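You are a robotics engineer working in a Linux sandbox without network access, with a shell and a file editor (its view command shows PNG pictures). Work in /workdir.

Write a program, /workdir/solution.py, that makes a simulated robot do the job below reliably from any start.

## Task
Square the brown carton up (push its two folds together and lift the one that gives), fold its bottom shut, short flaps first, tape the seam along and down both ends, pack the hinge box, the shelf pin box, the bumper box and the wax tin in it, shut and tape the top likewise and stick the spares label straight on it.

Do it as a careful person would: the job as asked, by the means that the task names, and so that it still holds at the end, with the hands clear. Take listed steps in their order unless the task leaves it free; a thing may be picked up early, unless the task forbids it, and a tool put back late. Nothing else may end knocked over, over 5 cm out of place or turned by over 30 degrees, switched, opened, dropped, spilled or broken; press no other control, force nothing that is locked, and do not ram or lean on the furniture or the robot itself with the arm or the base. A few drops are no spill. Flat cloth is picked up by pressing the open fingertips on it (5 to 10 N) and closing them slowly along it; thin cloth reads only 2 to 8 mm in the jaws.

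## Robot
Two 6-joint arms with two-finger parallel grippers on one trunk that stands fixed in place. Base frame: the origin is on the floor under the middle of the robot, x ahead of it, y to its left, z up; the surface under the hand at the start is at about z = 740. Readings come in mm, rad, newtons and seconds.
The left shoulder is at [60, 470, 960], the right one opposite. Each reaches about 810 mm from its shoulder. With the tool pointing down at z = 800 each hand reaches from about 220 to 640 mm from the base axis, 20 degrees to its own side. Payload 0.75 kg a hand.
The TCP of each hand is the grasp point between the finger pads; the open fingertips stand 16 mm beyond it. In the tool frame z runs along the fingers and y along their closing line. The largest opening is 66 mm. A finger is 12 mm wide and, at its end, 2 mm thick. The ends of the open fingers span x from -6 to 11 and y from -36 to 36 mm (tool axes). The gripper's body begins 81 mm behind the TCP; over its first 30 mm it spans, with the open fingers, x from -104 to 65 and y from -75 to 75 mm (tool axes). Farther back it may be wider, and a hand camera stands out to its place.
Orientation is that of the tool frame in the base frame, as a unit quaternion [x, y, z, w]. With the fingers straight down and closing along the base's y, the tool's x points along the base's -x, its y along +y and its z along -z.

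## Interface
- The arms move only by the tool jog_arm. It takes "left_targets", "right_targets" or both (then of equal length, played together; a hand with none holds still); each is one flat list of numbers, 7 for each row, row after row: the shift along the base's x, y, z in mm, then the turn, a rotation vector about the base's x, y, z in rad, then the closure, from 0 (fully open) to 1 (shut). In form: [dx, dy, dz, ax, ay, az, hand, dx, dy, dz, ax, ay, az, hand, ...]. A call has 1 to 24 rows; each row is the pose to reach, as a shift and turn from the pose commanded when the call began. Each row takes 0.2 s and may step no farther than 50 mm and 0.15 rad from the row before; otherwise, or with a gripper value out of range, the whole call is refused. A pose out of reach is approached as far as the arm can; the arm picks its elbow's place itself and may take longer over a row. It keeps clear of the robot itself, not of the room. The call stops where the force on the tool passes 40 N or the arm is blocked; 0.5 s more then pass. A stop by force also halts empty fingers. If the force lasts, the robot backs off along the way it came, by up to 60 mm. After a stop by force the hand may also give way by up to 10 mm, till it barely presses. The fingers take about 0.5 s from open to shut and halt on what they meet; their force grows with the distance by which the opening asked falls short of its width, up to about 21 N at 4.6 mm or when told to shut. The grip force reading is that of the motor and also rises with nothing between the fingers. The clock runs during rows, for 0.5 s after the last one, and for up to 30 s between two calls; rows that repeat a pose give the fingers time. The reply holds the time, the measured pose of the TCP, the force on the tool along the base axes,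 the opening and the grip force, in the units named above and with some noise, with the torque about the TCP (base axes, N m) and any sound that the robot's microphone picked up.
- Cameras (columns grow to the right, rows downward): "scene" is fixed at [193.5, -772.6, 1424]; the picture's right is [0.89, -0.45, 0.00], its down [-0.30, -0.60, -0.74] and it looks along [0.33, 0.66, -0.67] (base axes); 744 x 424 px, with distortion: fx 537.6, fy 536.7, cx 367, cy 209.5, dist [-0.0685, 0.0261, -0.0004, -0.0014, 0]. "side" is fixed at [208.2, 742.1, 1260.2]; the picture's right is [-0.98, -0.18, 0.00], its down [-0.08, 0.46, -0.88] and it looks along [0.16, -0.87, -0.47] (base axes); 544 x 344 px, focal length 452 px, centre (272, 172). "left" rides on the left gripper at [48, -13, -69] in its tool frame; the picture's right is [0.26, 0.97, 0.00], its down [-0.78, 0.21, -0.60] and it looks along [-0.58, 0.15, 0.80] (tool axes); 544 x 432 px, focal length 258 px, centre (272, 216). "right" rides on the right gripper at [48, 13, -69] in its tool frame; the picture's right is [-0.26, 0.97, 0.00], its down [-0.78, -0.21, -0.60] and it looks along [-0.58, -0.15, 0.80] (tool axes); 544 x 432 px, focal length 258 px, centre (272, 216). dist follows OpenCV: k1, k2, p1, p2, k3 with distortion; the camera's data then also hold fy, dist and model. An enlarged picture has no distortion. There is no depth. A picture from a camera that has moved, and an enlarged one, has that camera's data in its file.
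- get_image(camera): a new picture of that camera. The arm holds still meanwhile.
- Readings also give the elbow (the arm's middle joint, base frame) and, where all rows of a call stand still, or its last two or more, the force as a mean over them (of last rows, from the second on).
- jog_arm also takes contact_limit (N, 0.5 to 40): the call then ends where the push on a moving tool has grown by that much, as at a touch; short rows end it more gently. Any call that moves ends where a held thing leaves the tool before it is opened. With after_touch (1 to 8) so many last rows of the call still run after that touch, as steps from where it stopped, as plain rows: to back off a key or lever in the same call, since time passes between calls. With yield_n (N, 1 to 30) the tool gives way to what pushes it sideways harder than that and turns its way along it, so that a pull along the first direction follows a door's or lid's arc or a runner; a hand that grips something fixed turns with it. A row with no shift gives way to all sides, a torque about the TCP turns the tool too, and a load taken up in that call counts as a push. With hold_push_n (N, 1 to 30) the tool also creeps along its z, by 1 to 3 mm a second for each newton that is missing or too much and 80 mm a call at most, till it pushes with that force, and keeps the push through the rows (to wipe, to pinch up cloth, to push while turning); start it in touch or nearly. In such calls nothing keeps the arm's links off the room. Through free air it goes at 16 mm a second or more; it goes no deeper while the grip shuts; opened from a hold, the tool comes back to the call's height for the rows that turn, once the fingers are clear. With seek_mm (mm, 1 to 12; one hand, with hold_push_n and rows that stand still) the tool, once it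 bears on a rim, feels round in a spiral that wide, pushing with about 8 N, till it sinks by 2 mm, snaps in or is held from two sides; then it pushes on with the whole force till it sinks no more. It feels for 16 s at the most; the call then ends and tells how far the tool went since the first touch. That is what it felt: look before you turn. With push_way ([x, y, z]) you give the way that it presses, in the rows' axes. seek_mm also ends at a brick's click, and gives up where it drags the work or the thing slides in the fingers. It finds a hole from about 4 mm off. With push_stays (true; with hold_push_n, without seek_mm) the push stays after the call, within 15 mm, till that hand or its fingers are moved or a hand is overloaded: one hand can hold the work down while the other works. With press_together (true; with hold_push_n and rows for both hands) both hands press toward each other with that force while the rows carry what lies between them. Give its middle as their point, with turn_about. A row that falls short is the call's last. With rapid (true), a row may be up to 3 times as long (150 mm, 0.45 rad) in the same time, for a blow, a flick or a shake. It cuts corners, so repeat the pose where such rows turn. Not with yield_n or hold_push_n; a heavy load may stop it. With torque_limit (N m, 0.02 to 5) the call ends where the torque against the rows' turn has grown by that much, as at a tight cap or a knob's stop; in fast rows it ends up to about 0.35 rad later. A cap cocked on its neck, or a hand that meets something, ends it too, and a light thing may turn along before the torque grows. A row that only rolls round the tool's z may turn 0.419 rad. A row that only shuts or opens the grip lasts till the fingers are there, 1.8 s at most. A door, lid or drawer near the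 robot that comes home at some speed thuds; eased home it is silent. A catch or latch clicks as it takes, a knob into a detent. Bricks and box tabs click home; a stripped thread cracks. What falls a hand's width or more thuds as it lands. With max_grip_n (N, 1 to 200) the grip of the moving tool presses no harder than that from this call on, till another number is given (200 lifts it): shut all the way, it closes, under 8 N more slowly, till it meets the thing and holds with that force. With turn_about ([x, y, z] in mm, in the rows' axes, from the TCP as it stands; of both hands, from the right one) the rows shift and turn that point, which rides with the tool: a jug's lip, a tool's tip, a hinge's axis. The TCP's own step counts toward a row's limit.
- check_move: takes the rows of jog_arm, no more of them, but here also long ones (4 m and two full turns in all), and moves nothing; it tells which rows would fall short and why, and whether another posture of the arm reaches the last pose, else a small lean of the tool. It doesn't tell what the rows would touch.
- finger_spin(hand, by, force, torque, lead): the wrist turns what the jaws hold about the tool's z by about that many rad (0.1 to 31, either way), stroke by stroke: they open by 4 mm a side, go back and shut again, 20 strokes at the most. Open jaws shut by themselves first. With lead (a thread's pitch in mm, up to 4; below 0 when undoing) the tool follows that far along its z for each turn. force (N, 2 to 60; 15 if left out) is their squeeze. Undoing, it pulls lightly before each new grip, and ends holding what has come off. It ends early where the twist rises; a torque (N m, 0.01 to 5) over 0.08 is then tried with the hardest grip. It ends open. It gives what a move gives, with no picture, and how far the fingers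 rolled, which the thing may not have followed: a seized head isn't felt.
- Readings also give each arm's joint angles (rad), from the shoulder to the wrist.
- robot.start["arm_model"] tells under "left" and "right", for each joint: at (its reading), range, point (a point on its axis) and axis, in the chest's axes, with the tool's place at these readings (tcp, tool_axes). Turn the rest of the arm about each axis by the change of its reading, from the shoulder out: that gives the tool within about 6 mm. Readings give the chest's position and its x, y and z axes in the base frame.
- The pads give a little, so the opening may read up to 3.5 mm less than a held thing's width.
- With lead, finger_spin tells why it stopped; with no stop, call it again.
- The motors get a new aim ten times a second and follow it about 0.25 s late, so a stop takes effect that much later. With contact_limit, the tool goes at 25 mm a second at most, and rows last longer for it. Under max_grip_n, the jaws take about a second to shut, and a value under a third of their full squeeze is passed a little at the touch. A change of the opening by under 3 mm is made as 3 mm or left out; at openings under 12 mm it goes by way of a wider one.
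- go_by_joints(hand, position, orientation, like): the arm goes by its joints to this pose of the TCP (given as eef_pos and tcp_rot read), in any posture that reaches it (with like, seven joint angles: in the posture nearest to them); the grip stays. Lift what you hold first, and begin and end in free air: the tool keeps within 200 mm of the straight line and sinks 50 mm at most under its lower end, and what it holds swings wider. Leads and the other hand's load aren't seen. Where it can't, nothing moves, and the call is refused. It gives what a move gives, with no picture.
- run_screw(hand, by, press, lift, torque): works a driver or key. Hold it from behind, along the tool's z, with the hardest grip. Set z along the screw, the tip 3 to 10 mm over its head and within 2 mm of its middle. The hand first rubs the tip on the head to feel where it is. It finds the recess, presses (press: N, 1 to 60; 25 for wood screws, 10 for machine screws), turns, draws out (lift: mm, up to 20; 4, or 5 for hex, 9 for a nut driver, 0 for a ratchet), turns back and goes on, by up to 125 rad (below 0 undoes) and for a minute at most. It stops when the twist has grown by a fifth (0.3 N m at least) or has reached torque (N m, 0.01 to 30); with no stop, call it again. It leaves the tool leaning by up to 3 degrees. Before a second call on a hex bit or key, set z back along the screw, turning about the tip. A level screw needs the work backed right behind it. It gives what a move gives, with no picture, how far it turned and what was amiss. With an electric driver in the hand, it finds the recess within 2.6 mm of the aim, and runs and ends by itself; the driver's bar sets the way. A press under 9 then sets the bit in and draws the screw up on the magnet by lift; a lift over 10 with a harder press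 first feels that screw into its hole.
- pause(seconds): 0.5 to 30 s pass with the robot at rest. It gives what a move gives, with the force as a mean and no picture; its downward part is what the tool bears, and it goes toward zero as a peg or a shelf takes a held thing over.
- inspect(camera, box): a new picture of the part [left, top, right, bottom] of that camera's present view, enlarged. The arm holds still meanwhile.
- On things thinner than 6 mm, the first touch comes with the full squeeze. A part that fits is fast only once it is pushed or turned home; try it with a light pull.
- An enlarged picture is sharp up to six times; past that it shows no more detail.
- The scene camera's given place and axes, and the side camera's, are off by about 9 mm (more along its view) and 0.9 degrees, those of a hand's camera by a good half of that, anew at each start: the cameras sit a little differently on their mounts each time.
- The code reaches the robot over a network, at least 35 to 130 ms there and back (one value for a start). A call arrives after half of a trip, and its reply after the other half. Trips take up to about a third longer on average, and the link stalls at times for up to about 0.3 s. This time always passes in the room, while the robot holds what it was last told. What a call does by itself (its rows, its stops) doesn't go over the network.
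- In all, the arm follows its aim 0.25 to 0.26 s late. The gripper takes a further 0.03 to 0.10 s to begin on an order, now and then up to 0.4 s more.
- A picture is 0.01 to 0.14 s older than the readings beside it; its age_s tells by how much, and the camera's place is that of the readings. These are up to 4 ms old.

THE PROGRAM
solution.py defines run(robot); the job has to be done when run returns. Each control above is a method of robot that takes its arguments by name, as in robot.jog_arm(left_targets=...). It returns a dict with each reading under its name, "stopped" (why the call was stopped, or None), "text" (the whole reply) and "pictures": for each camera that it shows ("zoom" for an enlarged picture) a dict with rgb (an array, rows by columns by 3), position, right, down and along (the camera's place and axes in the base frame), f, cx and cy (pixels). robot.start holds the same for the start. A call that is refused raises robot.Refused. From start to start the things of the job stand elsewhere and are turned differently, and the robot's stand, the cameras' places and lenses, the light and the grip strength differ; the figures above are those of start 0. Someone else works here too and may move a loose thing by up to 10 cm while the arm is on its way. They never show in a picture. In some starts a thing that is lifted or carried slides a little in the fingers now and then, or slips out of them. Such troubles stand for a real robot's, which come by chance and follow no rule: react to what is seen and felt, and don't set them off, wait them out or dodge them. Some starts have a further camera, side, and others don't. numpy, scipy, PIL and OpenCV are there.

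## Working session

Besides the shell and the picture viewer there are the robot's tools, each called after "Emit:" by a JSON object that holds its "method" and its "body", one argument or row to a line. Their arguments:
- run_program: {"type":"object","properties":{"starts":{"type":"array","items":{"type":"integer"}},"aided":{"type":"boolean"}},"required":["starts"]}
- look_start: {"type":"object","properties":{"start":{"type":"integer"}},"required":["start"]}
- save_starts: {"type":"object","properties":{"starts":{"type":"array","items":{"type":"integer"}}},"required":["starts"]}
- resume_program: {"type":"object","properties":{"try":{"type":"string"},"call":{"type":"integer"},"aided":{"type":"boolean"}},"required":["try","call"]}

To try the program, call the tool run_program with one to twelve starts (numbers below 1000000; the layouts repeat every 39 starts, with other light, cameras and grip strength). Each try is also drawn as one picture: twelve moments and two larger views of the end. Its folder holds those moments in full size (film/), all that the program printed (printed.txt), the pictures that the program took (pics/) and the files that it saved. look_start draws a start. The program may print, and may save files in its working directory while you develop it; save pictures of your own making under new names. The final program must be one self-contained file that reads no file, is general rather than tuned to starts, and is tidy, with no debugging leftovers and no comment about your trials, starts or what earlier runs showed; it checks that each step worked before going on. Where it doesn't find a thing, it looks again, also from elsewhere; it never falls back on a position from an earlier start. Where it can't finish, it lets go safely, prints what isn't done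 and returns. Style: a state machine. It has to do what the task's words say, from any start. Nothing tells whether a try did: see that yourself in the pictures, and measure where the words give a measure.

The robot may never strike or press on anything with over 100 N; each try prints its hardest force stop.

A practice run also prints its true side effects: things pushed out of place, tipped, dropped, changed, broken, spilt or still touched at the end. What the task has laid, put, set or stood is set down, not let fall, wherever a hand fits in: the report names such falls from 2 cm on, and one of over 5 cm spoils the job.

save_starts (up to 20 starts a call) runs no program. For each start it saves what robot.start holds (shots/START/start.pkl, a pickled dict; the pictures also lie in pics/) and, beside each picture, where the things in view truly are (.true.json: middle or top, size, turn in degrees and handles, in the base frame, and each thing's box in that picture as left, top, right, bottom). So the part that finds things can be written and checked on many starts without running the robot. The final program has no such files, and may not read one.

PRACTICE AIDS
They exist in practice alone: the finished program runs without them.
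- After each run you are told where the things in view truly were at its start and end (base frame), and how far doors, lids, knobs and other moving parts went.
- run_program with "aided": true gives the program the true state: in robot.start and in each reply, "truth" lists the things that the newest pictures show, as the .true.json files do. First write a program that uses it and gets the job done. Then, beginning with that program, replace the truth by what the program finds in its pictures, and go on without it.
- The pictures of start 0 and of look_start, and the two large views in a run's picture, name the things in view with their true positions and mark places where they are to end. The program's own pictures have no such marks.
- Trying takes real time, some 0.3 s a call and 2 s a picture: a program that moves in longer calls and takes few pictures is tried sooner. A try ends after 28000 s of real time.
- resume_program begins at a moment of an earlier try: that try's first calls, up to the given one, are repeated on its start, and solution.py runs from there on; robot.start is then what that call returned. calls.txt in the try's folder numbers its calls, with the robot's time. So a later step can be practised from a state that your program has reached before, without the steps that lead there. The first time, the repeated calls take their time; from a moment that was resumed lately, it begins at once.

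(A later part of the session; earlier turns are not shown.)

```bash
cd /workdir; cat src/d_worker.py src/e_prepare.py
```

```text
# ------------------------------------------------------- moving among things

class Worker(Rig):
    """The robot with what it knows of the things around it."""

    PARK = vec(0, -0.1, 1.5, 0, 1.75, 0)

    def __init__(self, robot):
        super().__init__(robot)
        self.things = []

    def obstacles(self, *without):
        return [TRUNK, *(box for thing in self.things if thing.place is not None and thing not in without
                         for box in thing.boxes())]

    def other_arm(self, hand):
        arm = self.arms[LEFT if hand == RIGHT else RIGHT]
        return [Box.spanning((-115, 65), (-75, 75), (-240, -60)).moved(*arm.pose()),
                Box.spanning((-25, 20), (-50, 50), (-60, 16)).moved(*arm.pose())]

    def clearance(self, hand, Q, boxes, grip=None):
        """For each posture: how far the hand, its load and the forearm stay from boxes, and the hand's body from the table."""
        arm = self.arms[hand]
        local = np.vstack([arm.carried, finger_points(66 * (1 - (arm.grip if grip is None else grip))), HAND_BODY])
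        hands, forearms = [], []
        for q in Q:
            p, R = arm.pose(q)
            hands.append(p + local @ R.T)
            forearms.append(np.linspace(*arm.chain(q + arm.errors[:6])[2][2:4], 7))
        hands = np.array(hands)
        return np.min([distances(hands, boxes).min(1), distances(np.array(forearms), boxes).min(1) - 45,
                       hands[:, -len(HAND_BODY):, 2].min(1) - TABLE], axis=0)

    def rate(self, hand, way, boxes=(), grip=None, start=None):
        """The best joint track along a way, and a mark: 1 is comfortable, 0 is the limit of what can be done."""
        arm, poses = self.arms[hand], dense(way)
        best = -9.0, None
        for q in arm.solutions(*poses[0]) if start is None else [start]:
            Q = arm.track(poses, q)
            mark = min(arm.margin(Q) / 0.15, 1)
            if mark > 0 and boxes:
                mark = min(mark, self.clearance(hand, Q, boxes, grip).min() / 10)
            mark -= 0.01 * np.abs(q - arm.q).sum()
            if mark > best[0]:
                best = mark, Q
        return best

    def choose(self, options, ways_of, boxes=(), grip=None, least=-0.1):
        """The first option that is comfortable for all hands that it gives a way, else the best; and the postures to begin in."""
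        best = least, None, None
        for option in options:
            mark, postures = 1, {}
            for h, way in ways_of(option).items():
                own, Q = self.rate(h, way, boxes, grip)
                mark = min(mark, own)
                if mark <= best[0]:
                    break
                postures[h] = Q[0]
            else:
                best = mark, option, postures
            if mark > 0.85:
                break
        if best[2] is None:
            raise Failure("the hands find no way to do this step")
        return best[1:]

    def raised(self, hand, q, height):
        """A posture above this one, drawn toward the shoulder as far as the reach demands."""
        arm = self.arms[hand]
        p, R = arm.pose(q)
        for back in (0, 40, 80, 120):
            Q = arm.track(dense([(p, R), (p + height * EZ + back * unit((arm.shoulder - p) * (1, 1, 0)), R)]), q)
            if arm.margin(Q) > 0:
                return Q[-1]
        return q

    def route(self, hand, goal):
        """Postures that lead to a goal clear of everything."""
        arm, boxes = self.arms[hand], [TOP, *self.obstacles(), *self.other_arm(hand)]
        wanted = min(22, self.clearance(hand, [arm.q, goal], boxes).min() - 2)
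        best = -np.inf, None
        for up, down, via in ((0, 0, 0), (0, 80, 0), (80, 0, 0), (80, 80, 0), (0, 160, 0), (160, 0, 0), (160, 160, 0),
                              (0, 0, 1), (100, 100, 1), (240, 240, 0), (200, 200, 1)):
            route = [*[self.raised(hand, arm.q, up)] * (up > 0), *[self.PARK] * via,
                     *[self.raised(hand, goal, down)] * (down > 0), goal]
            room = self.clearance(hand, arm.between([arm.q, *route]), boxes).min()
            if room >= wanted:
                return route
            best = max(best, (room, route), key=lambda item: item[0])
        if best[0] < min(0, wanted - 5):
            raise Failure(f"the {hand} arm finds no free way")
        return best[1]

    def travel(self, goals, grip=None):
        """Bring the arms into postures through free air."""
        for h in goals:
            if grip is not None:
                self.arms[h].grip = grip
        if goals:
            self.sweep({h: self.route(h, q) for h, q in goals.items()})

    def view(self, hand):
        return View(self.arms[hand], self.robot.get_image(camera=hand)["pictures"][hand], self.opening(hand))

    def look(self, target, distance, sights):
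        """Pictures of a target; each hand takes the first of its sights (azimuth, tilt) that it can."""
        goals = {}
        for h, options in sights.items():
            options = itertools.product(options, (distance, 0.85 * distance, 1.15 * distance), (0, 180, 90, -90))
            goals |= self.choose(options, lambda o: {h: [eye(target, o[1], *o[0], o[2])]},
                                 [TOP, *self.obstacles(), *self.other_arm(h)], 0)[1]
        self.travel(goals, 0)
        return [self.view(h) for h in sights]

    def park(self, *hands):
        self.travel({h: self.PARK for h in hands if np.abs(self.arms[h].q - self.PARK).max() > 0.1})

    def withdraw(self, hand):
        """Take a hand straight up, if it is down among the things."""
        arm = self.arms[hand]
        height = TABLE + 260 - arm.pose()[0][2]
        if height > 0:
            self.lift_off({hand: []})
            self.move({hand: [arm.pose(self.raised(hand, arm.q, min(height, 130)))]}, 20)

    def heard(self, sound):
        return sum(line.count(sound) for line in self.reply["text"].splitlines() if line.startswith("heard"))

    def wait(self, seconds):
        self.read(self.robot.pause(seconds=seconds))


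# ------------------------------------------------------------ getting ready

class Preparing(Worker):
    """The states that find the things and make room for the carton."""

    SURVEY = {  # postures that show the table from many sides
        LEFT: ((0.75, 0.19, 1.22, 0.4, 1.49, 0.61), (-0.1, 0.23, 2.28, 1.41, 1.31, -0.13),
               (0.34, 0.32, 1.9, 1.64, 0.67, 1.56), (1.36, -0.31, 2.4, -0.98, 0.89, 0.16),
               (1.35, 0.79, 0.96, -0.97, 0.92, 2.54), (1, 0.91, 0.7, -0.27, 0.77, 1.64),
               (1.32, 0.79, 0.99, -0.76, 1.37, 0.74), (0.8, 0.68, 0.88, -0.1, 1.52, -0.93),
               (1.6, 0.86, 0.84, -1.1, 1.68, -2.26), (0.53, 0.13, 1.25, 0.3, 1.77, 0.52)),
        RIGHT: ((0.34, -0.04, 1.48, 0.4, 1.7, 0.28), (-0.42, 0.42, 1.91, 1.5, 1.22, 1.64),
                (0.16, -0.16, 2.52, 1.86, 0.82, 0.3), (0.66, -0.15, 2.5, 1.8, 0.48, -0.72),
                (0.64, 0.06, 2.13, 0.64, 0.36, -1.66), (1.14, 0.82, 0.76, -0.55, 1.58, 0.76),
                (1.31, 0.86, 0.92, -1.05, 1.89, -0.25), (1.28, 0.84, 0.9, -1.21, 1.63, -2.04),
                (1.03, 0.83, 0.79, -0.67, 1.3, -2.56), (-0.06, -0.06, 1.47, 0.05, 1.88, -0.06))}

    def __init__(self, robot):
        super().__init__(robot)
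        self.flat, self.carton, self.feeder, self.label, self.gun = Flat(), Carton(), Feeder(), Label(), Gun()
        self.goods = [Good("hinge box", "blue", 100, 52, 40), Good("wax tin", "yellow", 54, 54, 34, True),
                      Good("shelf pin box", "red", 70, 45, 30), Good("bumper box", "green", 75, 48, 25)]
        self.things = [self.flat, self.carton, self.feeder, self.gun, *self.goods]
        self.views, self.points, self.table = [], None, None
        self.failures, self.progress = Counter(), None
        self.tape = np.zeros(len(Carton.PIECES), bool)
        self.former = None  # the carton as it was before it was turned
        self.packed, self.sealed = [], False
        self.carrying = None  # the hand, the good, the hold, and where the good was taken
        self.lost = None  # a thing that is not where it should be
        self.bench = self.station = None  # where the carton is squared up, and where it stands to be shut

    def calibrate(self):
        """Look at the table from many postures, and work the errors of the arms out."""
        self.park(*HANDS)
        change = len(self.views) * vec(0.003, -0.002, 0, 0, 0, 0.003)
        for h in HANDS:
            for q in self.SURVEY[h]:
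                self.sweep({h: [vec(*q) + change]})
                self.views.append(self.view(h))
            self.sweep({h: [self.PARK]})
        self.points = calibrate(self.views)
        for h, arm in self.arms.items():
            arm.table_tone = table_tone([view for view in self.views if view.arm is arm])
        return self.survey

    def survey(self):
        self.table = Table(self.views)
        overviews = [self.views[i] for i in (0, 9, -10, -1)]
        things = [self.flat, self.feeder, self.gun, *self.goods]
        for thing in things:
            if not (thing.search(overviews, self.table) or thing.search(self.views, self.table)):
                self.find(thing)
        level(self.arms.values(), self.points, [self.flat, self.feeder, *self.goods])
        for view in self.views:
            view.settle()
        self.table = Table(self.views)
        for thing in things:
            thing.refit(overviews)
        self.views = []
        return self.lay_out

    def find(self, thing):
        """Look for a thing about where it was last, and then all over the table, from one place after another."""
        if thing.place is not None:
            target = thing.pose()[0]
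            for h, tilts in itertools.product(HANDS if target[1] > -100 else HANDS[::-1], ((15, 25, 35), (40, 50))):
                azimuth = heading(self.arms[h].shoulder - target)
                self.make_way(h)
                with suppress(Failure):
                    views = self.look(target, 340, {h: [(azimuth + a, tilt) for tilt in tilts for a in (0, 35, -35)]})
                    if thing.search(views, self.table, near=280):
                        return
        for i in (0, 9, 5, 6):
            views = []
            for h in HANDS:
                self.make_way(h)
                with suppress(Failure):
                    self.travel({h: vec(*self.SURVEY[h][i])}, 0)
                    views.append(self.view(h))
            if views and any(thing.search(part, self.table) for part in (views, views[:1], views[1:])):
                return
        raise Failure(f"the {thing.name} is not to be found")

    def confirm(self, thing, view, within=20):
        """Bring a thing's place up to date from a close view; False if it has moved."""
        before = thing.place
        if not (thing.refit([view]) or thing.search([view], self.table, near=130)):
            self.lost = thing
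            raise Failure(f"the {thing.name} is not where it was")
        if thing in self.goods and self.flat.place is not None:
            on_flat = distances(thing.boxes()[0].points(20), self.flat.boxes()).min() < -2
            thing.foot = TABLE + 11 * on_flat
            thing.refit([view])
        return np.linalg.norm((thing.place - before)[:2]) < within and abs(wrap(thing.place[2] - before[2], 180)) < within

    def reach(self, hand, thing, way):
        """Lower the open hand round a thing, after a last look that it is still there. way() gives the poses."""
        self.place({hand: way()[1]}, 1.5)
        high = way()[0]
        if not self.confirm(thing, self.view(hand), 9):
            self.move({hand: [high]})
            raise Failure(f"the {thing.name} has been moved")
        _, above, grasp = way()[:3]
        self.place({hand: above}, 1.5, 1)
        self.move({hand: [blend(above, grasp, 0.3)]}, 15)
        self.move({hand: [grasp]}, 15, contact_limit=14)
        if apart(self.pose(hand), grasp)[0] > 9:
            raise Failure(f"the fingers do not get round the {thing.name}")
        if apart(self.pose(hand), grasp)[0] > 2.5:
            self.move({hand: [grasp]})

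    # Moving the goods

    def holds(self, good):
        """Poses of the hand in a good's frame, the upright ones first."""
        for pitch, roll in ((0, 0), (17, 0), (-17, 0), (30, 0), (-27, 0), (43, 0), (17, 12), (17, -12), (35, 12), (35, -12)):
            for yaw in range(0, 360, 30 if good.is_round else 180):
                R = rz(yaw) @ rx(roll) @ lean(-EX, pitch)
                lowest = (finger_points(good.size[1]) @ R.T)[:, 2].min()
                yield max(good.size[2] - 12, 5 - lowest) * EZ, R

    def approach(self, good, hold, place=None):
        grasp = held(good.pose(place), hold)
        return [shifted(grasp, 130 * unit(EZ - grasp[1][:, 2])), shifted(grasp, 44 * EZ), grasp]

    def take(self, hand, good, hold):
        """Grip a good that the hand hovers over."""
        arm = self.arms[hand]
        arm.grip = 0
        self.reach(hand, good, lambda: self.approach(good, hold))
        self.grip({hand: 1}, max_grip_n=16)
        if not self.has(hand, good):
            raise Failure(f"the {good.name} is not in the grip")
        arm.load, arm.carried = 1.2 * EZ, (good.bulk[0].points(25) - hold[0]) @ hold[1]
        self.carrying, good.place, good.foot = (hand, good, hold, good.place), None, TABLE

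    def has(self, hand, good):
        return -5 < self.opening(hand) - good.size[1] < 5

    def carry(self, way, step, **options):
        """Move the hand that holds a good, and make sure that it still does."""
        hand, good, *_ = self.carrying
        self.move({hand: way}, step, **options)
        if not self.has(hand, good):
            raise Failure(f"the {good.name} has slipped out of the grip")

    def let_go(self, place, way):
        """Open the hand on its good, which stands at a place, and draw it back along a way."""
        hand, good, *_ = self.carrying
        self.arms[hand].unload()
        self.carrying, good.place = None, vec(*place)
        self.move({hand: [self.arms[hand].aim]}, free=False)
        self.grip({hand: closure(good.size[1] + 10)}, max_grip_n=200)
        self.move({hand: way}, step=25)

    def carriage(self, good, hold, place, height):
        """The way from where a good is to a place on the table."""
        start, end = held(good.pose(), hold), held(good.pose(place), hold)
        return [start, shifted(start, height * EZ), shifted(end, height * EZ), end]

    def plan_transfer(self, hand, good, places):
        """A hold, a place and a carrying height that bring a good to the first of these places that works."""
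        arm, boxes = self.arms[hand], self.obstacles(good, self.flat)
        best = 0, None
        for hold in self.holds(good):
            mark, Q = self.rate(hand, self.approach(good, hold), boxes, 0)
            if mark <= best[0]:
                continue
            for place in places:
                path = np.linspace(good.bulk[0].moved(*good.pose()).points(25), good.boxes(place)[0].points(25), 12)
                height = next(z for z in (12, 28, 52, 88) if z == 88 or distances(path + z * EZ, self.obstacles(good)).min() > 8)
                way = [*self.carriage(good, hold, place, height), *self.approach(good, hold, place)[1::-1]]
                both = min(mark, self.rate(hand, way, boxes, closure(good.size[1] + 12), Q[-1])[0])
                if both > best[0]:
                    best = both, (hold, place, height, Q[0])
                if both > min(0.8, mark - 0.1):
                    break
            if best[0] > 0.7:
                break
        return best[1]

    def transfer(self, hand, good, places):
        """Move a good to one of these places; False if this hand cannot."""
        for _ in range(3):
            plan = self.plan_transfer(hand, good, places)
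            if not plan:
                return False
            hold, place, height, q = plan
            self.make_way(hand)
            self.travel({hand: q}, 0)
            if self.confirm(good, self.view(hand)):
                break
        else:
            raise Failure(f"the {good.name} does not stay in its place")
        self.take(hand, good, hold)
        self.carry([shifted(self.arms[hand].aim, height * EZ), shifted(held(good.pose(place), hold), height * EZ)], 25)
        self.set_down(place)
        return True

    def set_down(self, place):
        hand, good, hold, _ = self.carrying
        *away, down = self.approach(good, hold, place)
        self.place({hand: shifted(down, 7 * EZ)}, 2.5, 1, step=15)
        self.carry([shifted(down, -EZ)], 4, free=False)
        self.let_go(place, away[::-1])
        self.confirm(good, self.view(hand))

    def put_back(self):
        """Take the good that is being carried back to where it was."""
        hand, good, hold, origin = self.carrying
        self.withdraw(hand)
        self.make_way(hand)
        self.travel(self.choose([0], lambda _: {hand: self.approach(good, hold, origin)})[1])
        self.carry(self.approach(good, hold, origin)[1:2], 25)
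        self.set_down(origin)
        return self.assess

    def make_way(self, hand):
        """Get the other hand out of the way."""
        self.park(LEFT if hand == RIGHT else RIGHT)

    def free_places(self, good, xs, ys, yaws, room=()):
        """Places on the table where a good fits with room for the fingers, the nearest first."""
        boxes, found = [*self.obstacles(good), *room], []
        reach = good.bulk[0].points(25)
        for place in corners(xs, ys, yaws):
            p, R = good.pose(place)
            if (self.table.inside(p + 0.8 * reach @ R.T).min() > 0 and distances(p + reach @ R.T, boxes).min() > 10
                    and distances(p + corners((-15, 15), (-good.size[1] / 2, good.size[1] / 2), (20,)) @ R.T, boxes).min() > 24):
                found.append(place)
        return sorted(found, key=lambda place: np.linalg.norm((place - good.place)[:2])
                      + 0.3 * abs(wrap(place[2] - good.place[2], 360)))

    def work_room(self):
        """The part of the table that the carton and the hands need."""
        fold = Box.spanning((-150, 150), (-206, 275), (0, 100))
        return [Box.spanning((0, self.station[0] + 175), (-500, 85), (TABLE, TABLE + 100)),
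                *(fold.moved(*self.flat.pose(place)) for place in (self.flat.place, self.bench))]

    def clear(self):
        """Set the goods aside that are in the way."""
        room = self.work_room()
        crowding = [good for good in self.goods if distances(good.boxes()[0].points(15), room).min() < 0]
        if not crowding:
            return self.drag
        for good in sorted(crowding, key=lambda good: -good.place[1]):
            yaws = [good.place[2]] if good.is_round else range(0, 360, 30)
            places = self.free_places(good, np.arange(220, 500, 15), np.arange(110, 440, 15), yaws, room)
            if self.transfer(LEFT, good, places[:40]):
                return self.clear
        for good in crowding:
            if self.transfer(RIGHT, good, self.free_places(good, np.arange(280, 400, 15), (0, 20, 40), range(0, 360, 30))):
                return self.clear
        raise Failure("no room is to be made for the carton")
```

```bash
cd /workdir; cat src/f_erect.py
```

```text
# ------------------------------------------- squaring the carton, turning it

class Squaring(namedtuple("Squaring", "origin axes x shift flip slant")):
    """The hands' poses while the flat carton opens to an angle: the left one blocks a fold, the right one lifts the other.

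    They meet the folds at x, and take the carton to the right by shift."""

    TILT = 18

    def point(self, angle, y, z):
        return self.origin + self.axes @ vec(self.x, y - self.shift * np.clip((angle - 50) / 35, 0, 1), z)

    def lifter(self, angle, out=0, up=0, depth=None):
        """One fingertip reaches below the top of the fold by depth; by default so far that the other comes to bear."""
        cos, sin = np.cos(np.radians(angle)), np.sin(np.radians(angle))
        depth = depth or np.interp(angle, (70, 84), (16, 20.4))
        y = -35 - 171 * cos - 3.7 * sin + depth * min(np.tan(np.radians(self.TILT)), cos / sin)
        return tip_at(self.point(angle, y - out, 7 + 170 * sin - depth + up),
                      self.axes @ rx(self.TILT) @ rz(90 - 90 * self.flip) @ DOWN, 3.5, -33 * self.flip)

    def blocker(self, angle, out=0, up=0):
        azimuth, tilt = self.slant
        return tip_at(self.point(angle, 204 + out, 13 * np.sin(np.radians(tilt)) + up),
                      lean(self.axes @ rz(azimuth) @ EY, tilt) @ rz(180))


class Erecting(Preparing):
    """The states that square the carton up, stand it on an end, spin it and roll it over."""

    def lay_out(self):
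        """Choose where the carton is to be squared up and where it is to stand."""
        def cost(move):
            return np.linalg.norm(move[:2]) / 600 + abs(move[2] - swing) / 50

        self.station = self.choose_station(-150)
        swing = np.clip(self.flat.place[2], -8, 16) - self.flat.place[2]
        moves = sorted(corners(np.arange(-135, 91, 15), np.arange(-45, 106, 15), {swing, swing / 2, 0}), key=cost)
        fixed = [TRUNK, *self.feeder.boxes(), *self.gun.boxes()]
        best = -np.inf, None
        for move in moves:
            place = self.flat.place + move
            if move.any() and distances(self.flat.boxes(place)[0].points(25), fixed).min() < 12:
                continue
            mark = self.plan_squaring(place, fixed)[0] - cost(move)
            if mark > best[0]:
                best = mark, place
            if best[0] > 0.8 - cost(move):
                break
        self.bench = best[1]
        return self.clear

    def choose_station(self, y):
        """A place near this y at which the carton has room to spin."""
        wish = vec(np.clip(self.table.front + 110, 350, 385), y)
        places = corners(wish[0] + np.arange(-15, 16, 5), y + np.arange(-60, 61, 5), (TABLE + 20,))
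        room = distances(places[:, None] + drum(0, 0, 152, (0,)), [*self.feeder.boxes(), *self.gun.boxes()]).min(1)
        return places[np.argmax(10 * np.minimum(room, 22) - np.linalg.norm(places[:, :2] - wish, axis=1)), :2]

    def see_carton(self, hands=HANDS):
        """Look at the carton from both sides and bring what is known of it up to date.

        Once its bottom is shut, its outline is much the same every way up; the tape tells whether it has turned."""
        guesses = [self.carton, *filter(None, [self.former])]
        for tilts, turns in (((45, 35, 55), (10, 30, -10, 50)), ((30, 20), (50, 70, 30))):
            sights = {h: [(SIDE[h] * (90 + turn_), tilt) for turn_ in turns for tilt in tilts] for h in hands}
            views = self.look(self.carton.pose()[0] + 20 * EZ, 400, sights)
            fits = [copy.copy(guess) for guess in guesses]
            marks = [guess.refit(views, self.table) for guess in fits]
            if max(marks) > 0.7:
                marks = [mark + 0.05 * guess.taped(views, -1 if guess.floored else 1).sum() for mark, guess in zip(marks, fits)]
                marks[0] += 0.08
                vars(self.carton).update(vars(fits[np.argmax(marks)]))
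                self.former, self.marks = None, marks
                return views
        raise Failure("the carton is not as it should be")

    def see_flat(self):
        centre = self.flat.pose()[0]
        views = self.look(centre, 400, {h: [(SIDE[h] * (90 + a), tilt) for tilt in (35, 45) for a in (10, 30, 50)] for h in HANDS})
        if not (self.flat.refit(views) or self.flat.search(views, self.table)):
            self.find(self.flat)

    def drag(self):
        """Slide the flat carton under the fingertips to where it can be squared up. Towed by an end, it turns as well."""
        flat, spread = self.flat, 15000.0  # the square of the radius at which the table's friction acts
        for _ in range(7):
            self.see_flat()
            centre, axes = flat.pose()
            (across, along, _), swing = (self.bench - flat.place) * (1, 1, 0) @ axes, np.radians(self.bench[2] - flat.place[2])
            if np.hypot(across, along) < 12 and abs(swing) < 0.11:
                break
            if abs(swing) > 0.11:
                across = np.copysign(max(abs(across), spread * abs(swing) / 140), across)
            lever = np.clip(-spread * swing * across / (across ** 2 + 400), -140, 140)

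            def way(option):
                share, azimuth, tilt = option
                y = 10 + share * lever
                move = axes @ vec(across * (1 + (y - 10) ** 2 / spread), along, 0)
                touch = tip_at(centre + axes @ vec(0, y, np.interp(y, (35, 204), (13, 7))), axes @ rz(azimuth) @ lean(-EX, tilt), 3.5)
                there = shifted(touch, move + 8 * unit(move))
                return {RIGHT: [shifted(touch, 40 * EZ), touch, there, shifted(there, 40 * EZ)]}

            option, postures = self.choose(itertools.product((1, 0.6, 0.3, 0), (90, 45, 0, 135), (0, 8)), way, self.obstacles(flat), 0)
            _, touch, there, _ = way(option)[RIGHT]
            self.travel(postures, 0)
            self.place({RIGHT: shifted(touch, 8 * EZ)})
            self.move({RIGHT: [touch]}, 8, {RIGHT: [ZERO, -8 * EZ]})
            self.move({RIGHT: [there]}, 10, {RIGHT: -8 * EZ + 4 * unit(there[0] - touch[0])})
            self.lift_off({RIGHT: [40 * EZ]})
            flat.place = flat.place + axes @ vec(across, along, 0) + vec(0, 0, np.degrees(-option[0] * lever * across / spread))
        else:
            self.see_flat()
        return self.crack

    def plan_squaring(self, place, boxes, angle=2):
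        """The mark of the best way to square the carton up at a place, that way, and the postures to begin in."""
        origin, axes = self.flat.pose(place)
        tube = Carton()
        for shift in (0, 30, 60, 90, 120):
            tube.place, tube.shear = vec(*(origin + axes @ vec(0, 146 - shift, 0))[:2], place[2]), 135
            if min(distances(box.points(30), boxes).min() for box in tube.boxes()) > 12:
                break
        best = -np.inf, None, None
        for x in (-10, -25, 8):
            lifts = []
            for flip in (1, -1):
                plan = Squaring(origin, axes, x, shift, flip, None)
                way = [plan.lifter(angle, 12, 50), plan.lifter(angle, 12, 4), *map(plan.lifter, np.linspace(angle + 8, 135, 6))]
                lifts.append((*self.rate(RIGHT, way, boxes, 0), plan))
            lift_mark, lift, plan = max(lifts, key=lambda result: result[0])
            if lift_mark <= best[0]:
                continue
            for slant in ((0, 25), (20, 25), (35, 25), (0, 30), (20, 30), (35, 30), (20, 35), (35, 35)):
                plan = plan._replace(slant=slant)
                way = [plan.blocker(0, 8, 50), plan.blocker(0, 8), plan.blocker(90), plan.blocker(90, 90, 90)]
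                mark, block = self.rate(LEFT, way, boxes, 1)
                mark = min(lift_mark, mark - (slant[1] - 25) / 20)
                if mark > max(best[0], -0.6):
                    best = mark, plan, {LEFT: block[0], RIGHT: lift[0]}
                if best[0] > 0.8:
                    return best
        return best

    def reach_folds(self, angle):
        """Set the left fingertips on the table beside one fold, with the right hand over the other."""
        _, plan, postures = self.plan_squaring(self.flat.place if angle == 2 else self.bench,
                                               self.obstacles(self.flat, self.carton), angle)
        if not plan:
            raise Failure("the hands cannot get at the carton's folds")
        self.arms[LEFT].grip, self.arms[RIGHT].grip = 1, 0
        self.travel(postures)
        self.place({LEFT: plan.blocker(0, 8, 6), RIGHT: plan.lifter(angle, 12, 9 if angle == 2 else 0)})
        self.move({LEFT: [plan.blocker(0, 8)]}, 4, {LEFT: [ZERO, -8 * EZ]})
        return plan

    def push_folds(self, plan, stages, up=0, depth=None):
        """Go through stages: angle, gap, push along the carton, and how hard the left and the right hand press down."""
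        along = plan.axes[:, 1]
        self.move({LEFT: [plan.blocker(a, gap) for a, gap, *_ in stages[1:]],
                   RIGHT: [plan.lifter(a, gap, up, depth) for a, gap, *_ in stages[1:]]}, 7,
                  {LEFT: [-f * along - z * EZ for *_, f, z, _ in stages], RIGHT: [f * along - z * EZ for *_, f, _, z in stages]})

    def crack(self):
        """Push the folds together and lift the one that gives. Lying flat, it gives only to a push at mid thickness."""
        plan = self.reach_folds(2)
        self.move({RIGHT: [plan.lifter(2, 12, 0, 12)]}, 4, {RIGHT: [ZERO, -5 * EZ]})
        up = self.pose(RIGHT)[0][2] - self.arms[RIGHT].aim[0][2] + (0, -1.5, 1.5, -3, 0.7)[self.failures["crack"] % 5]
        self.place({RIGHT: plan.lifter(2, 8, up, 3.5)}, 1, 3)
        give = max(abs(np.diff([arm.lead(arm.q, k * plan.axes[:, 1])[0] for k in (0, 1)])[0]) for arm in self.arms.values())
        push = min(16, 0.105 / give)
        stages = [(2, 8, 0, 8, 0), *((2, 0, f, 10, 0) for f in np.linspace(2, push, 5))]
        self.push_folds(plan, stages, up, 3.5)
        span = apart(*map(self.pose, HANDS))[0]
        stages = [stages[-1], *((a, 0, push, 10, 0) for a in (6, 10, 16)), (22, 0, 0.8 * push, 8, 0), (30, 0, 0.6 * push, 6, 0)]
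        self.push_folds(plan, stages, up, 3.5)
        opened = 8 < span - apart(*map(self.pose, HANDS))[0] < 24
        stages = [stages[-1], *((a, 0, 7, 5, 0) for a in (40, 50, 60, 50, 40))] if opened else [(30, 0, 0, 3, 0)]
        self.push_folds(plan, [*stages, (30, 0, 3, 3, 0), *((a, 4, 0, 2, 0) for a in (22, 12, 5)[:1 if opened else 3])], up, 3.5)
        self.move({h: [shifted(self.pose(h), SIDE[h] * 20 * plan.axes[:, 1] + z * EZ) for z in (3, 60)] for h in HANDS})
        if not opened:
            raise Failure("the carton does not open")
        self.carton.place, self.carton.shear, self.flat.place = self.flat.place, 16, None
        return self.assess

    def square(self):
        """Push on, and bend the walls so far past square that they spring back to square."""
        carton = self.carton
        self.bench = carton.place - rz(carton.place[2]) @ vec(0, 84 - 85 * np.cos(np.radians(carton.shear)), 0)
        plan = self.reach_folds(carton.shear)
        angles = np.linspace(carton.shear, 82, 8)
        self.push_folds(plan, [(angles[0], 8, 0, 8, 0), *((a, 0, 7, 5, 0) for a in angles), (87, 0, 6, 3, 7), (92, 0, 6, 3, 15)])
        self.move({LEFT: [plan.blocker(90, 25, 25), plan.blocker(90, 90, 90)]})
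        self.withdraw(LEFT)
        self.move({RIGHT: [plan.lifter(a) for a in range(99, 135, 7)]}, 10, {RIGHT: 5 * plan.axes[:, 1] - 14 * EZ})
        self.wait(10)
        self.move({RIGHT: [plan.lifter(a, 0, 4) for a in range(127, 70, -7)]}, 12, free=False)
        self.move({RIGHT: [plan.lifter(72, 15, 20), plan.lifter(72, 20, 70)]})
        carton.place, carton.shear = vec(*plan.point(90, 75, 0)[:2], carton.place[2]), 86
        return self.assess

    def spin(self):
        """Give the standing carton a quarter turn: two fingertips push opposite walls."""
        carton = self.carton
        across = carton.across
        start, end = carton.place + vec(0, 0, 90) * across, vec(*self.station, -90)
        half, lever = (124, 60) if across else (89, 90)
        height, shares = carton.pose()[0][2] + 30, np.linspace(0, 1, 10)

        def at(h, style, k, out=0, up=0):
            x, y, yaw = start + k * (end - start)
            point = vec(x, y, height + up) + SIDE[h] * rz(yaw) @ vec(-half - out - np.interp(yaw, (-45, 0), (0, 8)), lever, 0)
            return tip_at(point, lean(rz(style[0]) @ EY * SIDE[h], style[1]), -3)

        def way(h, style):
            return [at(h, style, 0, 20, 65), at(h, style, 0, 18), *(at(h, style, k) for k in shares),
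                    at(h, style, 1, 20), at(h, style, 1, 20, 65)]

        ways, postures = {}, {}
        for h in HANDS:
            styles = itertools.product((2 - 6 * SIDE[h], -12 * SIDE[h], 8 * SIDE[h]), (50, 42, 58, 35))
            style, posture = self.choose(styles, lambda style: {h: way(h, style)}, self.obstacles(carton), 1)
            ways[h], postures[h] = way(h, style), posture[h]
        self.travel(postures, 1)
        self.place({h: ways[h][1] for h in HANDS}, 3)
        self.former, carton.place = copy.copy(carton), vec(*self.station, 0 if across else -90)
        carton.credit = carton.credit[::-1] if across else carton.credit + self.tape
        pushes = [ZERO, *(rz(-90 * k) @ EX * (0.5 + 1.5 * carton.floored) for k in shares), ZERO]
        self.move({h: ways[h][2:-1] for h in HANDS}, 12, {h: SIDE[h] * np.array(pushes) for h in HANDS})
        self.move({h: ways[h][-1:] for h in HANDS})
        return self.assess

    def shift(self):
        """Clamp the standing carton by its ends and slide it to its station."""
        carton = self.carton
        start, goal, height = carton.place, vec(*self.station, 0), carton.pose()[0][2] + 32

        def at(h, slant, k, out=0, up=0):
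            x, y, yaw = start + k * (goal - start)
            back = SIDE[h] * rz(yaw) @ EY
            return tip_at(vec(x, y, height + up) + (124 + out) * back, lean(back, slant), -6)

        def ways(slant):
            return {h: [at(h, slant, 0, 30, 70), at(h, slant, 0, 14), at(h, slant, 1), at(h, slant, 1, 30, 70)] for h in HANDS}

        slant, postures = self.choose((76, 68, 58), ways, self.obstacles(carton), 0)
        stages = [(0, 0, 0), (0, 0, 0), (0, 0, 3), (0, 0, 7), (1, 0, 7), (1, 0, 7), (1, 0, 3), (1, 0, 0), (1, 4, 0), (1, 20, 0)]
        drag = (0.5 + carton.floored) * unit((goal - start) * (1, 1, 0))
        self.travel(postures, 0)
        self.place({h: way[1] for h, way in ways(slant).items()})
        self.move({h: [at(h, slant, k, out) for k, out, _ in stages[1:]] for h in HANDS}, 8,
                  {h: [-SIDE[h] * f * EY + drag * k * (f > 0) for k, _, f in stages] for h in HANDS})
        carton.place = goal
        self.move({h: way[-1:] for h, way in ways(slant).items()})
        return self.assess

    def roll(self):
        """Clamp the carton by its ends and roll it away from the robot, so that its open end faces the robot."""
        carton = self.carton
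        start, fixed = carton.place, self.obstacles(carton)

        def pose(goal, angle, lift=0):
            x, y, yaw = start + angle / 90 * (goal - start)
            t = np.radians(angle)
            return vec(x, y, TABLE + 89 * np.sin(t) + 136 * np.cos(t) + lift), rz(yaw) @ ry(angle)

        def at(h, option, angle, lift=0, out=0):
            slant, x, goal, twist = option
            back = SIDE[h] * EY
            return held(pose(goal, angle, lift), tip_at(x * EX + (124 + out) * back, ry(-twist) @ lean(back, slant), -6))

        def ways(option):
            return {h: [shifted(at(h, option, 0, 0, 30), 60 * EZ), at(h, option, 0, 0, 14), *(at(h, option, a, 14) for a in (0, 30, 60, 90)),
                        at(h, option, 90, -2, 22), shifted(at(h, option, 90, 0, 40), 90 * EZ)] for h in HANDS}

        def room(goal):
            body = Box.spanning((-89, 89), (-124, 124), (-136, 53)).points(30)
            return min(distances(p + body @ R.T, fixed).min() for p, R in (pose(goal, a) for a in (30, 60, 90)))

        def ease(goal):
            rolled.place = goal
            return min(self.plan_standing(rolled, station)[0], 0.8)

        def squeeze(stages, step):
            self.move({h: [at(h, option, *stage[:3]) for stage in stages[1:]] for h in HANDS}, step,
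                      {h: [-SIDE[h] * f * EY + 0.6 * (lift > 0) * EZ for _, lift, _, f in stages] for h in HANDS})
            return apart(*map(self.pose, HANDS))[0]

        rolled, station = Carton(), self.choose_station(-155)
        rolled.floored = True
        goals = corners((460, 435, 410), start[1] + vec(0, -25, 25, -50, 50, -75), (0,))
        goals = [(ease(goal), goal) for goal in goals if room(goal) > 10]
        goals = [goal for mark, goal in sorted(goals, key=lambda item: -item[0]) if mark > 0.3][:10]
        option, postures = self.choose(itertools.product((79, 76), (-30, -50), goals, (45, 60, 30)), ways, fixed, 0)
        self.travel(postures, 0)
        self.place({h: way[1] for h, way in ways(option).items()})
        span = squeeze([(0, 0, 0, f) for f in (0, 0, 3, 6, 9)], 6)
        self.former, self.station, rolled.place = copy.copy(carton), station, option[2]
        vars(carton).update(vars(rolled))
        for angles in ((0, 0, 10, 20, 30), (30, 40, 50), (50, 60, 70), (70, 80, 90)):
            if squeeze([(a, 14, 0, 9) for a in angles], 15) < span - 16:
                self.move({h: [shifted(self.pose(h), 50 * SIDE[h] * EY + z * EZ) for z in (10, 50)] for h in HANDS}, 15, free=False)
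                raise Failure("the carton has slipped from between the hands")
        squeeze([(90, 14, 0, 9), *((90, -2, out, f) for out, f in ((0, 9), (0, 6.5), (0, 4), (0, 2), (0, 0), (3, 0), (8, 0), (22, 0)))], 6)
        self.move({h: way[-1:] for h, way in ways(option).items()})
        return self.assess

    def plan_standing(self, carton, station):
        """The mark of the best way to pinch a lying carton's upper flap and swing it up, that way, and the posture to begin in."""
        start, yaw, shear = carton.pose()[0], carton.place[2], np.radians(carton.shear)
        rise, boxes = 52.5 if carton.floored else 136, self.obstacles(self.carton)
        best = -1, None, None
        for skew, y, flip in itertools.product((25, 40, 10, 55), (0, -25), (1, -1)):
            def at(angle, lift=0, depth=115):
                k, t = angle / 90, np.radians(angle)
                centre = vec(*(start[:2] + k * (station - start[:2])), TABLE + 89 * np.cos(t) + rise * np.sin(t) + lift)
                hold = vec(86.5 * np.sin(shear), y - 86.5 * np.cos(shear), depth), frame(rx(skew) @ -EZ, flip * EX)
                return held((centre, rz(yaw * (1 - k)) @ ry(angle - 90)), hold)

            way = [at(0, depth=170), at(0), *(at(a, 22) for a in range(10, 81, 10)), at(90, 14), at(90), at(90, depth=175)]
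            mark, Q = self.rate(RIGHT, way, boxes, 0.3)
            if mark > best[0]:
                best = mark, way, Q[0]
            if mark > 0.85:
                break
        return best

    def stand(self):
        """Pinch the upper flap of the lying carton and swing it up, so that the carton stands on its other end."""
        carton, arm = self.carton, self.arms[RIGHT]
        mark, way, posture = self.plan_standing(carton, self.station)
        if mark < -0.1:
            raise Failure("the hand cannot get at the carton's upper flap")
        before, grasp, *swing, down, off = way
        self.park(LEFT)
        self.travel({RIGHT: posture}, 0.3)
        self.place({RIGHT: before})
        self.place({RIGHT: grasp}, step=20)
        self.grip({RIGHT: 1})
        self.former, arm.load = copy.copy(carton), 1.2 * EZ
        carton.lying, carton.place = False, vec(*self.station, 0)
        self.move({RIGHT: [*swing, down]}, 15)
        arm.load = ZERO
        self.grip({RIGHT: 0.5})
        self.move({RIGHT: [off]})
        return self.assess
```

```bash
cd /workdir; cat src/g_close.py src/h_tape.py
```

```text
# ------------------------------------------------------ folding the flaps shut

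class Folding(Erecting):
    """The states that move the flaps of the end that is up."""

    def short_flap(self, hand, angle, slant, off=0):
        """The hand's pose as it bends its short flap to an angle, and the way that it pushes."""
        axes, cos, sin = self.carton.pose()[1], np.cos(np.radians(angle)), np.sin(np.radians(angle))
        side = SIDE[hand] * axes[:, 1]
        out = cos * side + sin * EZ
        tip = self.carton.point(0, SIDE[hand] * 122, 46) + 50 * (cos * EZ - sin * side) + (3 + off) * out
        R = lean(side, np.interp(angle, (0, 90, 150), (slant, 35, 16)))
        return tip_at(tip, R, np.interp(angle, (20, 60), (-6, 10))), -out

    def short_angle(self, hand):
        """How far the hand's fingertips have bent their short flap."""
        (p, R), (centre, axes) = self.pose(hand), self.carton.pose()
        _, y, z = (p + R @ vec(10, 0, 16) - centre) @ axes
        return np.degrees(np.arctan2(122 - SIDE[hand] * y, z - 46)) + 3

    def fold_short(self):
        """Bend both short flaps so far in that they spring back to level."""
        wanted = 150 + 4 * self.failures["fold_long"]

        def ways(slant, angles=range(0, 160, 26)):
            return {h: [shifted(self.short_flap(h, 0, slant, 40)[0], 60 * EZ), self.short_flap(h, 0, slant, 14)[0],
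                        *(self.short_flap(h, a, slant)[0] for a in angles)] for h in HANDS}

        def bend(start, end):
            steps = {h: [self.short_flap(h, a, slant) for a in np.linspace(start[h], end[h], 12)] for h in HANDS}
            self.move({h: [pose for pose, _ in steps[h][1:]] for h in HANDS}, 12,
                      {h: [3.5 * (end[h] > start[h]) * way for _, way in steps[h]] for h in HANDS})

        slant, postures = self.choose((50, 42, 58, 35), ways, self.obstacles(self.carton), 0.85)
        self.travel(postures, 0.85)
        self.place({h: way[1] for h, way in ways(slant).items()}, 3)
        ends = dict.fromkeys(HANDS, wanted + 3)
        bend(dict.fromkeys(HANDS, 0), ends)
        if min(map(self.short_angle, HANDS)) < wanted:
            starts, ends = ends, {h: ends[h] + np.clip(wanted + 2 - self.short_angle(h), 0.1, 15) for h in HANDS}
            bend(starts, ends)
        reached = min(map(self.short_angle, HANDS))
        self.wait(10)
        bend(ends, dict.fromkeys(HANDS, 60))
        self.move({h: [shifted(self.arms[h].aim, SIDE[h] * 50 * EY + 70 * EZ)] for h in HANDS})
        if reached < wanted - 8:
            raise Failure("a short flap does not go in far enough")
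        self.carton.short = vec(90, 90)
        return self.assess

    def long_flap(self, hand, angle, style, off=0):
        """The hand's pose as it bends its long flap to an angle, and the force that this takes."""
        far, slant, skew = style
        axes, t = self.carton.pose()[1], np.radians(angle)
        cos, sin, side = np.cos(t), np.sin(t), (1 if hand == far else -1) * axes[:, 0]
        reach, skew = np.interp(angle, (0, 60, 90), (74, 70, 62)), np.radians(np.interp(angle, (0, 45, 90), (skew, 20, 8)))
        if angle < 0:  # under the edge of a flap that leans out
            x, z = 94 - 85 * sin + off, 39.5 + 85 * cos
        else:
            x, z = 87 - reach * sin + (2 + off + 5 * cos) * cos, 50.5 + reach * cos + (2 + off) * sin
        R = lean(np.sin(skew) * side + SIDE[hand] * np.cos(skew) * axes[:, 1], slant)
        force = np.interp(angle, (0, 60, 90), (3, 4, 9)) * (-cos * side - sin * EZ)
        return tip_at(self.carton.point(0, 0, z) + x * side, R, np.interp(angle, (20, 60), (3, 10))), force

    def flare(self):
        """Bend both long flaps out, so that a hand finds room in the mouth."""
        carton = self.carton
        angles = np.linspace(0, 85, 12)

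        def at(h, style, angle, off=0, up=0):
            far, slant, y = style
            axes, cos, sin = carton.pose()[1], np.cos(np.radians(angle)), np.sin(np.radians(angle))
            side = (1 if h == far else -1) * axes[:, 0]
            inward = sin * EZ - cos * side
            tip = carton.point(0, SIDE[h] * y, 50.5 + up) + 87 * side + 68 * (sin * side + cos * EZ) + (2 + off + 6 * cos) * inward
            return tip_at(tip, lean(SIDE[h] * axes[:, 1], slant), np.interp(angle, (20, 60), (3, 10))), -3 * inward

        def ways(style):
            return {h: [at(h, style, 0, 14, 60)[0], at(h, style, 0, 14)[0], *(at(h, style, a)[0] for a in angles[::2]),
                        at(h, style, 85)[0]] for h in HANDS}

        styles = [(far, slant, y) for y in (10, 35) for slant in (35, 45, 25) for far in (RIGHT, LEFT)]
        style, postures = self.choose(styles, ways, [*self.obstacles(carton), *carton.boxes()[6:]], 0.85)
        self.travel(postures, 0.85)
        self.place({h: way[1] for h, way in ways(style).items()}, 3)
        self.move({h: [at(h, style, a)[0] for a in angles] for h in HANDS}, 12,
                  {h: [ZERO, *(at(h, style, a)[1] for a in angles)] for h in HANDS})
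        self.wait(10)
        self.move({h: [*(at(h, style, a)[0] for a in (70, 55, 40)), at(h, style, 35, 15, 60)[0]] for h in HANDS}, 15, free=False)
        carton.long = vec(-50, -50)
        return self.assess

    def on_seam(self, hand, x, y, z=0, roll=0, finger=0):
        """The hand's pose with its fingertips on the shut flaps; rolled, with only the one at this y of the tool."""
        axes = self.carton.pose()[1]
        return tip_at(self.carton.point(x, y, 52.5 + z), axes @ ry(roll) @ lean(SIDE[hand] * EY, 55), 10, finger)

    def fold_long(self):
        """Fold both long flaps down, and leave the left hand astride the seam."""
        first = min(self.carton.long.min() - 12, 0) if self.carton.long.min() < -8 else 0
        angles = np.linspace(first, 90, int((90 - first) / 7.5) + 1)

        def ways(style):
            return {h: [shifted(self.long_flap(h, first, style, 20)[0], 60 * EZ), self.long_flap(h, first, style, 12)[0],
                        *(self.long_flap(h, a, style)[0] for a in (*angles[::3], 90))] for h in HANDS}

        styles = [(far, slant, skew) for skew in (28, 15) for slant in (55, 63, 45) for far in (RIGHT, LEFT)]
        style, postures = self.choose(styles, ways, self.obstacles(self.carton), 0.85)
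        self.travel(postures, 0.85)
        self.place({h: way[1] for h, way in ways(style).items()}, 3)
        for part in (angles[angles < 48], angles[angles > 40]):
            steps = {h: [self.long_flap(h, a, style) for a in part] for h in HANDS}
            self.move({h: [pose for pose, _ in steps[h][1:]] for h in HANDS}, 12, {h: [force for _, force in steps[h]] for h in HANDS})
            if max(apart(self.pose(h), self.arms[h].aim)[0] for h in HANDS) > 24:
                self.move({h: [self.long_flap(h, a, style, 12)[0] for a in (min(part[-1] - 40, 45), 0)] for h in HANDS}, 12, free=False)
                self.carton.short = vec(75, 75)
                raise Failure("the long flaps jam")
        side = 1 if style[0] == RIGHT else -1
        self.move({LEFT: [self.on_seam(LEFT, -28 * side, 55, 0, -12 * side, -5 * side)], RIGHT: [self.on_seam(RIGHT, 28 * side, -30)]},
                  12, {LEFT: -9 * EZ, RIGHT: -10 * EZ})
        for opening in (28, 46, 66):  # one finger keeps its flap down while the other passes over the seam
            self.arms[LEFT].grip = closure(opening)
            self.move({LEFT: [self.on_seam(LEFT, -33 * side, 55, 0, -12 * side, -opening / 2 * side)]}, 10, {LEFT: -9 * EZ})
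        self.move({LEFT: [self.on_seam(LEFT, 0, 55)]}, 8, {LEFT: [-9 * EZ, -18 * EZ]})
        self.lift_off({RIGHT: [25 * EZ, vec(0, -100, 110)]}, 25)
        self.carton.long, self.carton.credit[:], self.tape[:] = vec(90, 90), 0, False
        return self.check_seam


# --------------------------------------------------------------------- taping

class Taping(Folding):
    """The states that lay the tape. A strip runs up the right wall and past the middle of the seam."""

    def hold_seam(self):
        """Set the left hand astride the seam."""
        way = [self.on_seam(LEFT, 0, 85, 70), self.on_seam(LEFT, 0, 55, 8), self.on_seam(LEFT, 0, 55)]
        self.travel(self.choose([0], lambda _: {LEFT: way})[1], 0)
        self.place({LEFT: way[1]}, 3)
        self.move({LEFT: way[2:]}, 4, {LEFT: [ZERO, -18 * EZ]})
        return self.check_seam

    def gun_swung(self, place, pitch, hold, lift=0):
        """The hand's pose as the gun is tipped up on its nose at a place."""
        nose = held(self.gun.pose(place), (Gun.NOSE, np.eye(3)))
        point = Gun.GRIP + pitch / hold[3] * (hold[:3] - Gun.GRIP)
        return held(held(shifted(nose, lift * EZ), (-ry(pitch) @ Gun.NOSE, ry(pitch))), self.gun.hand((*point, pitch)))

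    def check_seam(self):
        self.see_carton([RIGHT])
        if self.carton.long.min() < 82:
            raise Failure("the long flaps are not held down")
        return self.fetch_gun

    def fetch_gun(self):
        """Take the gun by its handle. Gripped lightly, its nose stays down as it is lifted, so it swings in the jaws."""
        gun, arm = self.gun, self.arms[RIGHT]

        def way(twist):
            poses = [self.gun_swung(gun.place, pitch, Gun.HOLD) for pitch in (0, 12, 25, 37, 50)]
            poses = [shifted(poses[0], 150 * EZ), shifted(poses[0], 50 * EZ), *poses, shifted(poses[-1], 60 * EZ)]
            return [(p, rz(twist) @ R) for p, R in poses]

        for _ in range(3):
            twist, postures = self.choose((0, 4, -4, 8, -8), lambda twist: {RIGHT: way(twist)}, self.obstacles(gun), 0.1)
            self.travel(postures, 0.1)
            if self.confirm(gun, self.view(RIGHT)):
                break
        else:
            raise Failure("the tape gun does not stay in its place")
        self.reach(RIGHT, gun, lambda: way(twist))
        *swing, up = way(twist)[3:]
        self.grip({RIGHT: 1}, max_grip_n=11)
        if not self.has_gun():
            raise Failure("the tape gun is not in the grip")
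        if gun.home is None or not gun.astray and np.linalg.norm((gun.place - gun.home)[:2]) > 30:
            gun.home = gun.place
        gun.place, gun.hold, arm.load = None, Gun.HOLD, 2 * EZ
        self.move({RIGHT: swing}, 18)
        self.grip({RIGHT: 1}, max_grip_n=200)
        arm.load = 3 * EZ
        self.move({RIGHT: [up]}, 18)
        return self.return_gun if gun.astray else self.lay_tape

    def has_gun(self):
        return 16 < self.opening(RIGHT) < 27

    def check_gun(self):
        """Bring up to date how the gun sits in the jaws."""
        if not self.has_gun():
            raise Failure("the tape gun has left the grip")
        self.gun.refit_hold(self.view(RIGHT))
        p, R = self.gun.hand()
        self.arms[RIGHT].carried = (np.vstack([box.points(35) for box in self.gun.bulk[1:]]) - p) @ R

    def roller_at(self, y, z, slant=None, swing=0):
        """The hand's pose with the roller at y and so high over the flaps; at the wall the gun lies as level as the table allows."""
        roller = self.carton.point(0, y, 52.5 + z)
        if slant is None:
            slant = min(78, 60.2 + np.degrees(np.arcsin(np.clip((roller[2] - TABLE - 57) / 120, -1, 1))))
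        R = self.carton.pose()[1] @ rx(slant) @ np.column_stack([-EZ, -EY, -EX])
        return held((roller - R @ Gun.ROLLER, R), self.gun.hand(self.gun.hold + vec(0, 0, 0, swing)))

    def press_on(self, pieces, spot_of, way, forces):
        """Press the roller on one piece after another until tape is heard to come off; returns how often it was.

        The tries vary in force, in place and in the gun's angle, and the one that worked last comes first.
        Between them the roller is eased, as rolling under load drags the carton along."""
        tries, rips = list(zip(forces, itertools.cycle((0, 6)), (0, 0, 0, -3, 3, 0, -5, 5))), 0
        for piece in pieces:
            for force, shift, swing in tries:
                spot = spot_of(*Carton.PIECES[piece], shift, swing)
                self.move({RIGHT: [shifted(spot, -3 * way), spot, spot]}, 4, {RIGHT: np.outer((0, 0, 0.6, 1), force * way)})
                if self.heard("rip"):
                    tries.sort(key=lambda other: other != (force, shift, swing))
                    rips += 1
                    break
        return rips

    def lay_tape(self):
        carton, at, toward = self.carton, self.roller_at, self.carton.pose()[1][:, 1]
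        bare = {i: piece for i, piece in enumerate(Carton.PIECES[:10]) if not self.tape[i]}
        wall, seam = {i: z for i, (_, z) in bare.items() if z}, {i: y for i, (y, z) in bare.items() if not z}
        self.check_gun()
        way = [at(-215, 30, 45), at(-175, -42), at(-136, -42), at(-136, -10), at(-112, 28, 15), at(14, 13, 15)]
        self.travel(self.choose([0], lambda _: {RIGHT: way}, [TRUNK])[1])
        astray = (self.on_seam(LEFT, 0, 55)[0] - self.pose(LEFT)[0]) * EX
        self.move({LEFT: [shifted(self.arms[LEFT].aim, astray / 2 - 2 * EZ)]}, 2, {LEFT: -24 * EZ})
        if wall:
            self.check_gun()
            self.move({RIGHT: [at(-175, min(wall.values()))]}, 20)
            self.place({RIGHT: at(-146, min(wall.values()))})
            rips = self.press_on(wall, lambda _, z, shift, swing: at(-136, z - 2 + shift, None, swing), toward,
                                 (4.5, 4.5, 6, 6, 6, 7.5, 7.5, 7.5))
            carton.credit[list(wall)] += 0.35 + 0.7 * rips / len(wall)  # on a wall in the shade, the sound tells more than the look
            carton.place[:2] += toward[:2] * np.clip((self.pose(RIGHT)[0] - self.arms[RIGHT].aim[0]) @ toward - 1, 0, 20)
            self.move({RIGHT: [at(-152, max(wall.values()) + 5), at(-150, 0), at(-140, 30, 45)]}, 15)
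        if seam:
            self.move({RIGHT: [at(min(seam.values()), 30, 15)]}, 15)
            self.check_gun()
            self.place({RIGHT: at(min(seam.values()) - 2, 21, 15)}, step=5)
            self.press_on(seam, lambda y, _, shift, swing: at(y - 2 + shift, 13, 15, swing), -EZ, (6, 7, 9, 9, 9, 13, 11, 11))
            carton.credit[list(seam)] += 0.35
            self.move({RIGHT: [shifted(self.pose(RIGHT), 30 * EZ), at(-20, 140, 15)]}, 22)
        self.move({RIGHT: [at(-200, 100, 15)]}, 25)
        return self.return_gun

    def return_gun(self):
        """Set the gun's nose down, and lay it over on its side where it was."""
        gun, arm = self.gun, self.arms[RIGHT]
        self.check_gun()

        def way(twist):
            place, swing = gun.home + vec(0, 0, twist), gun.hold[3]
            return {RIGHT: [self.gun_swung(place, swing, gun.hold, 70),
                            *(self.gun_swung(place, k * swing, gun.hold) for k in (1, 0.75, 0.5, 0.25, 0))]}

        twist, postures = self.choose((0, 4, -4, 8, -8), way, [TRUNK])
        self.travel(postures)
        self.check_gun()
        self.move({RIGHT: way(twist)[RIGHT][1:]}, 15, free=False)
        gun.place, gun.hold = gun.home + vec(0, 0, twist), None
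        arm.unload()
        self.move({RIGHT: [arm.aim]}, free=False)
        self.grip({RIGHT: 0.2})
        self.move({RIGHT: [shifted(arm.aim, 150 * EZ)]})
        gun.astray = True
        self.confirm(gun, self.view(RIGHT))
        gun.astray = np.linalg.norm((gun.place - gun.home)[:2]) > 28 or abs(wrap(gun.place[2] - gun.home[2], 360)) > 20
        self.withdraw(LEFT)
        return self.assess
```

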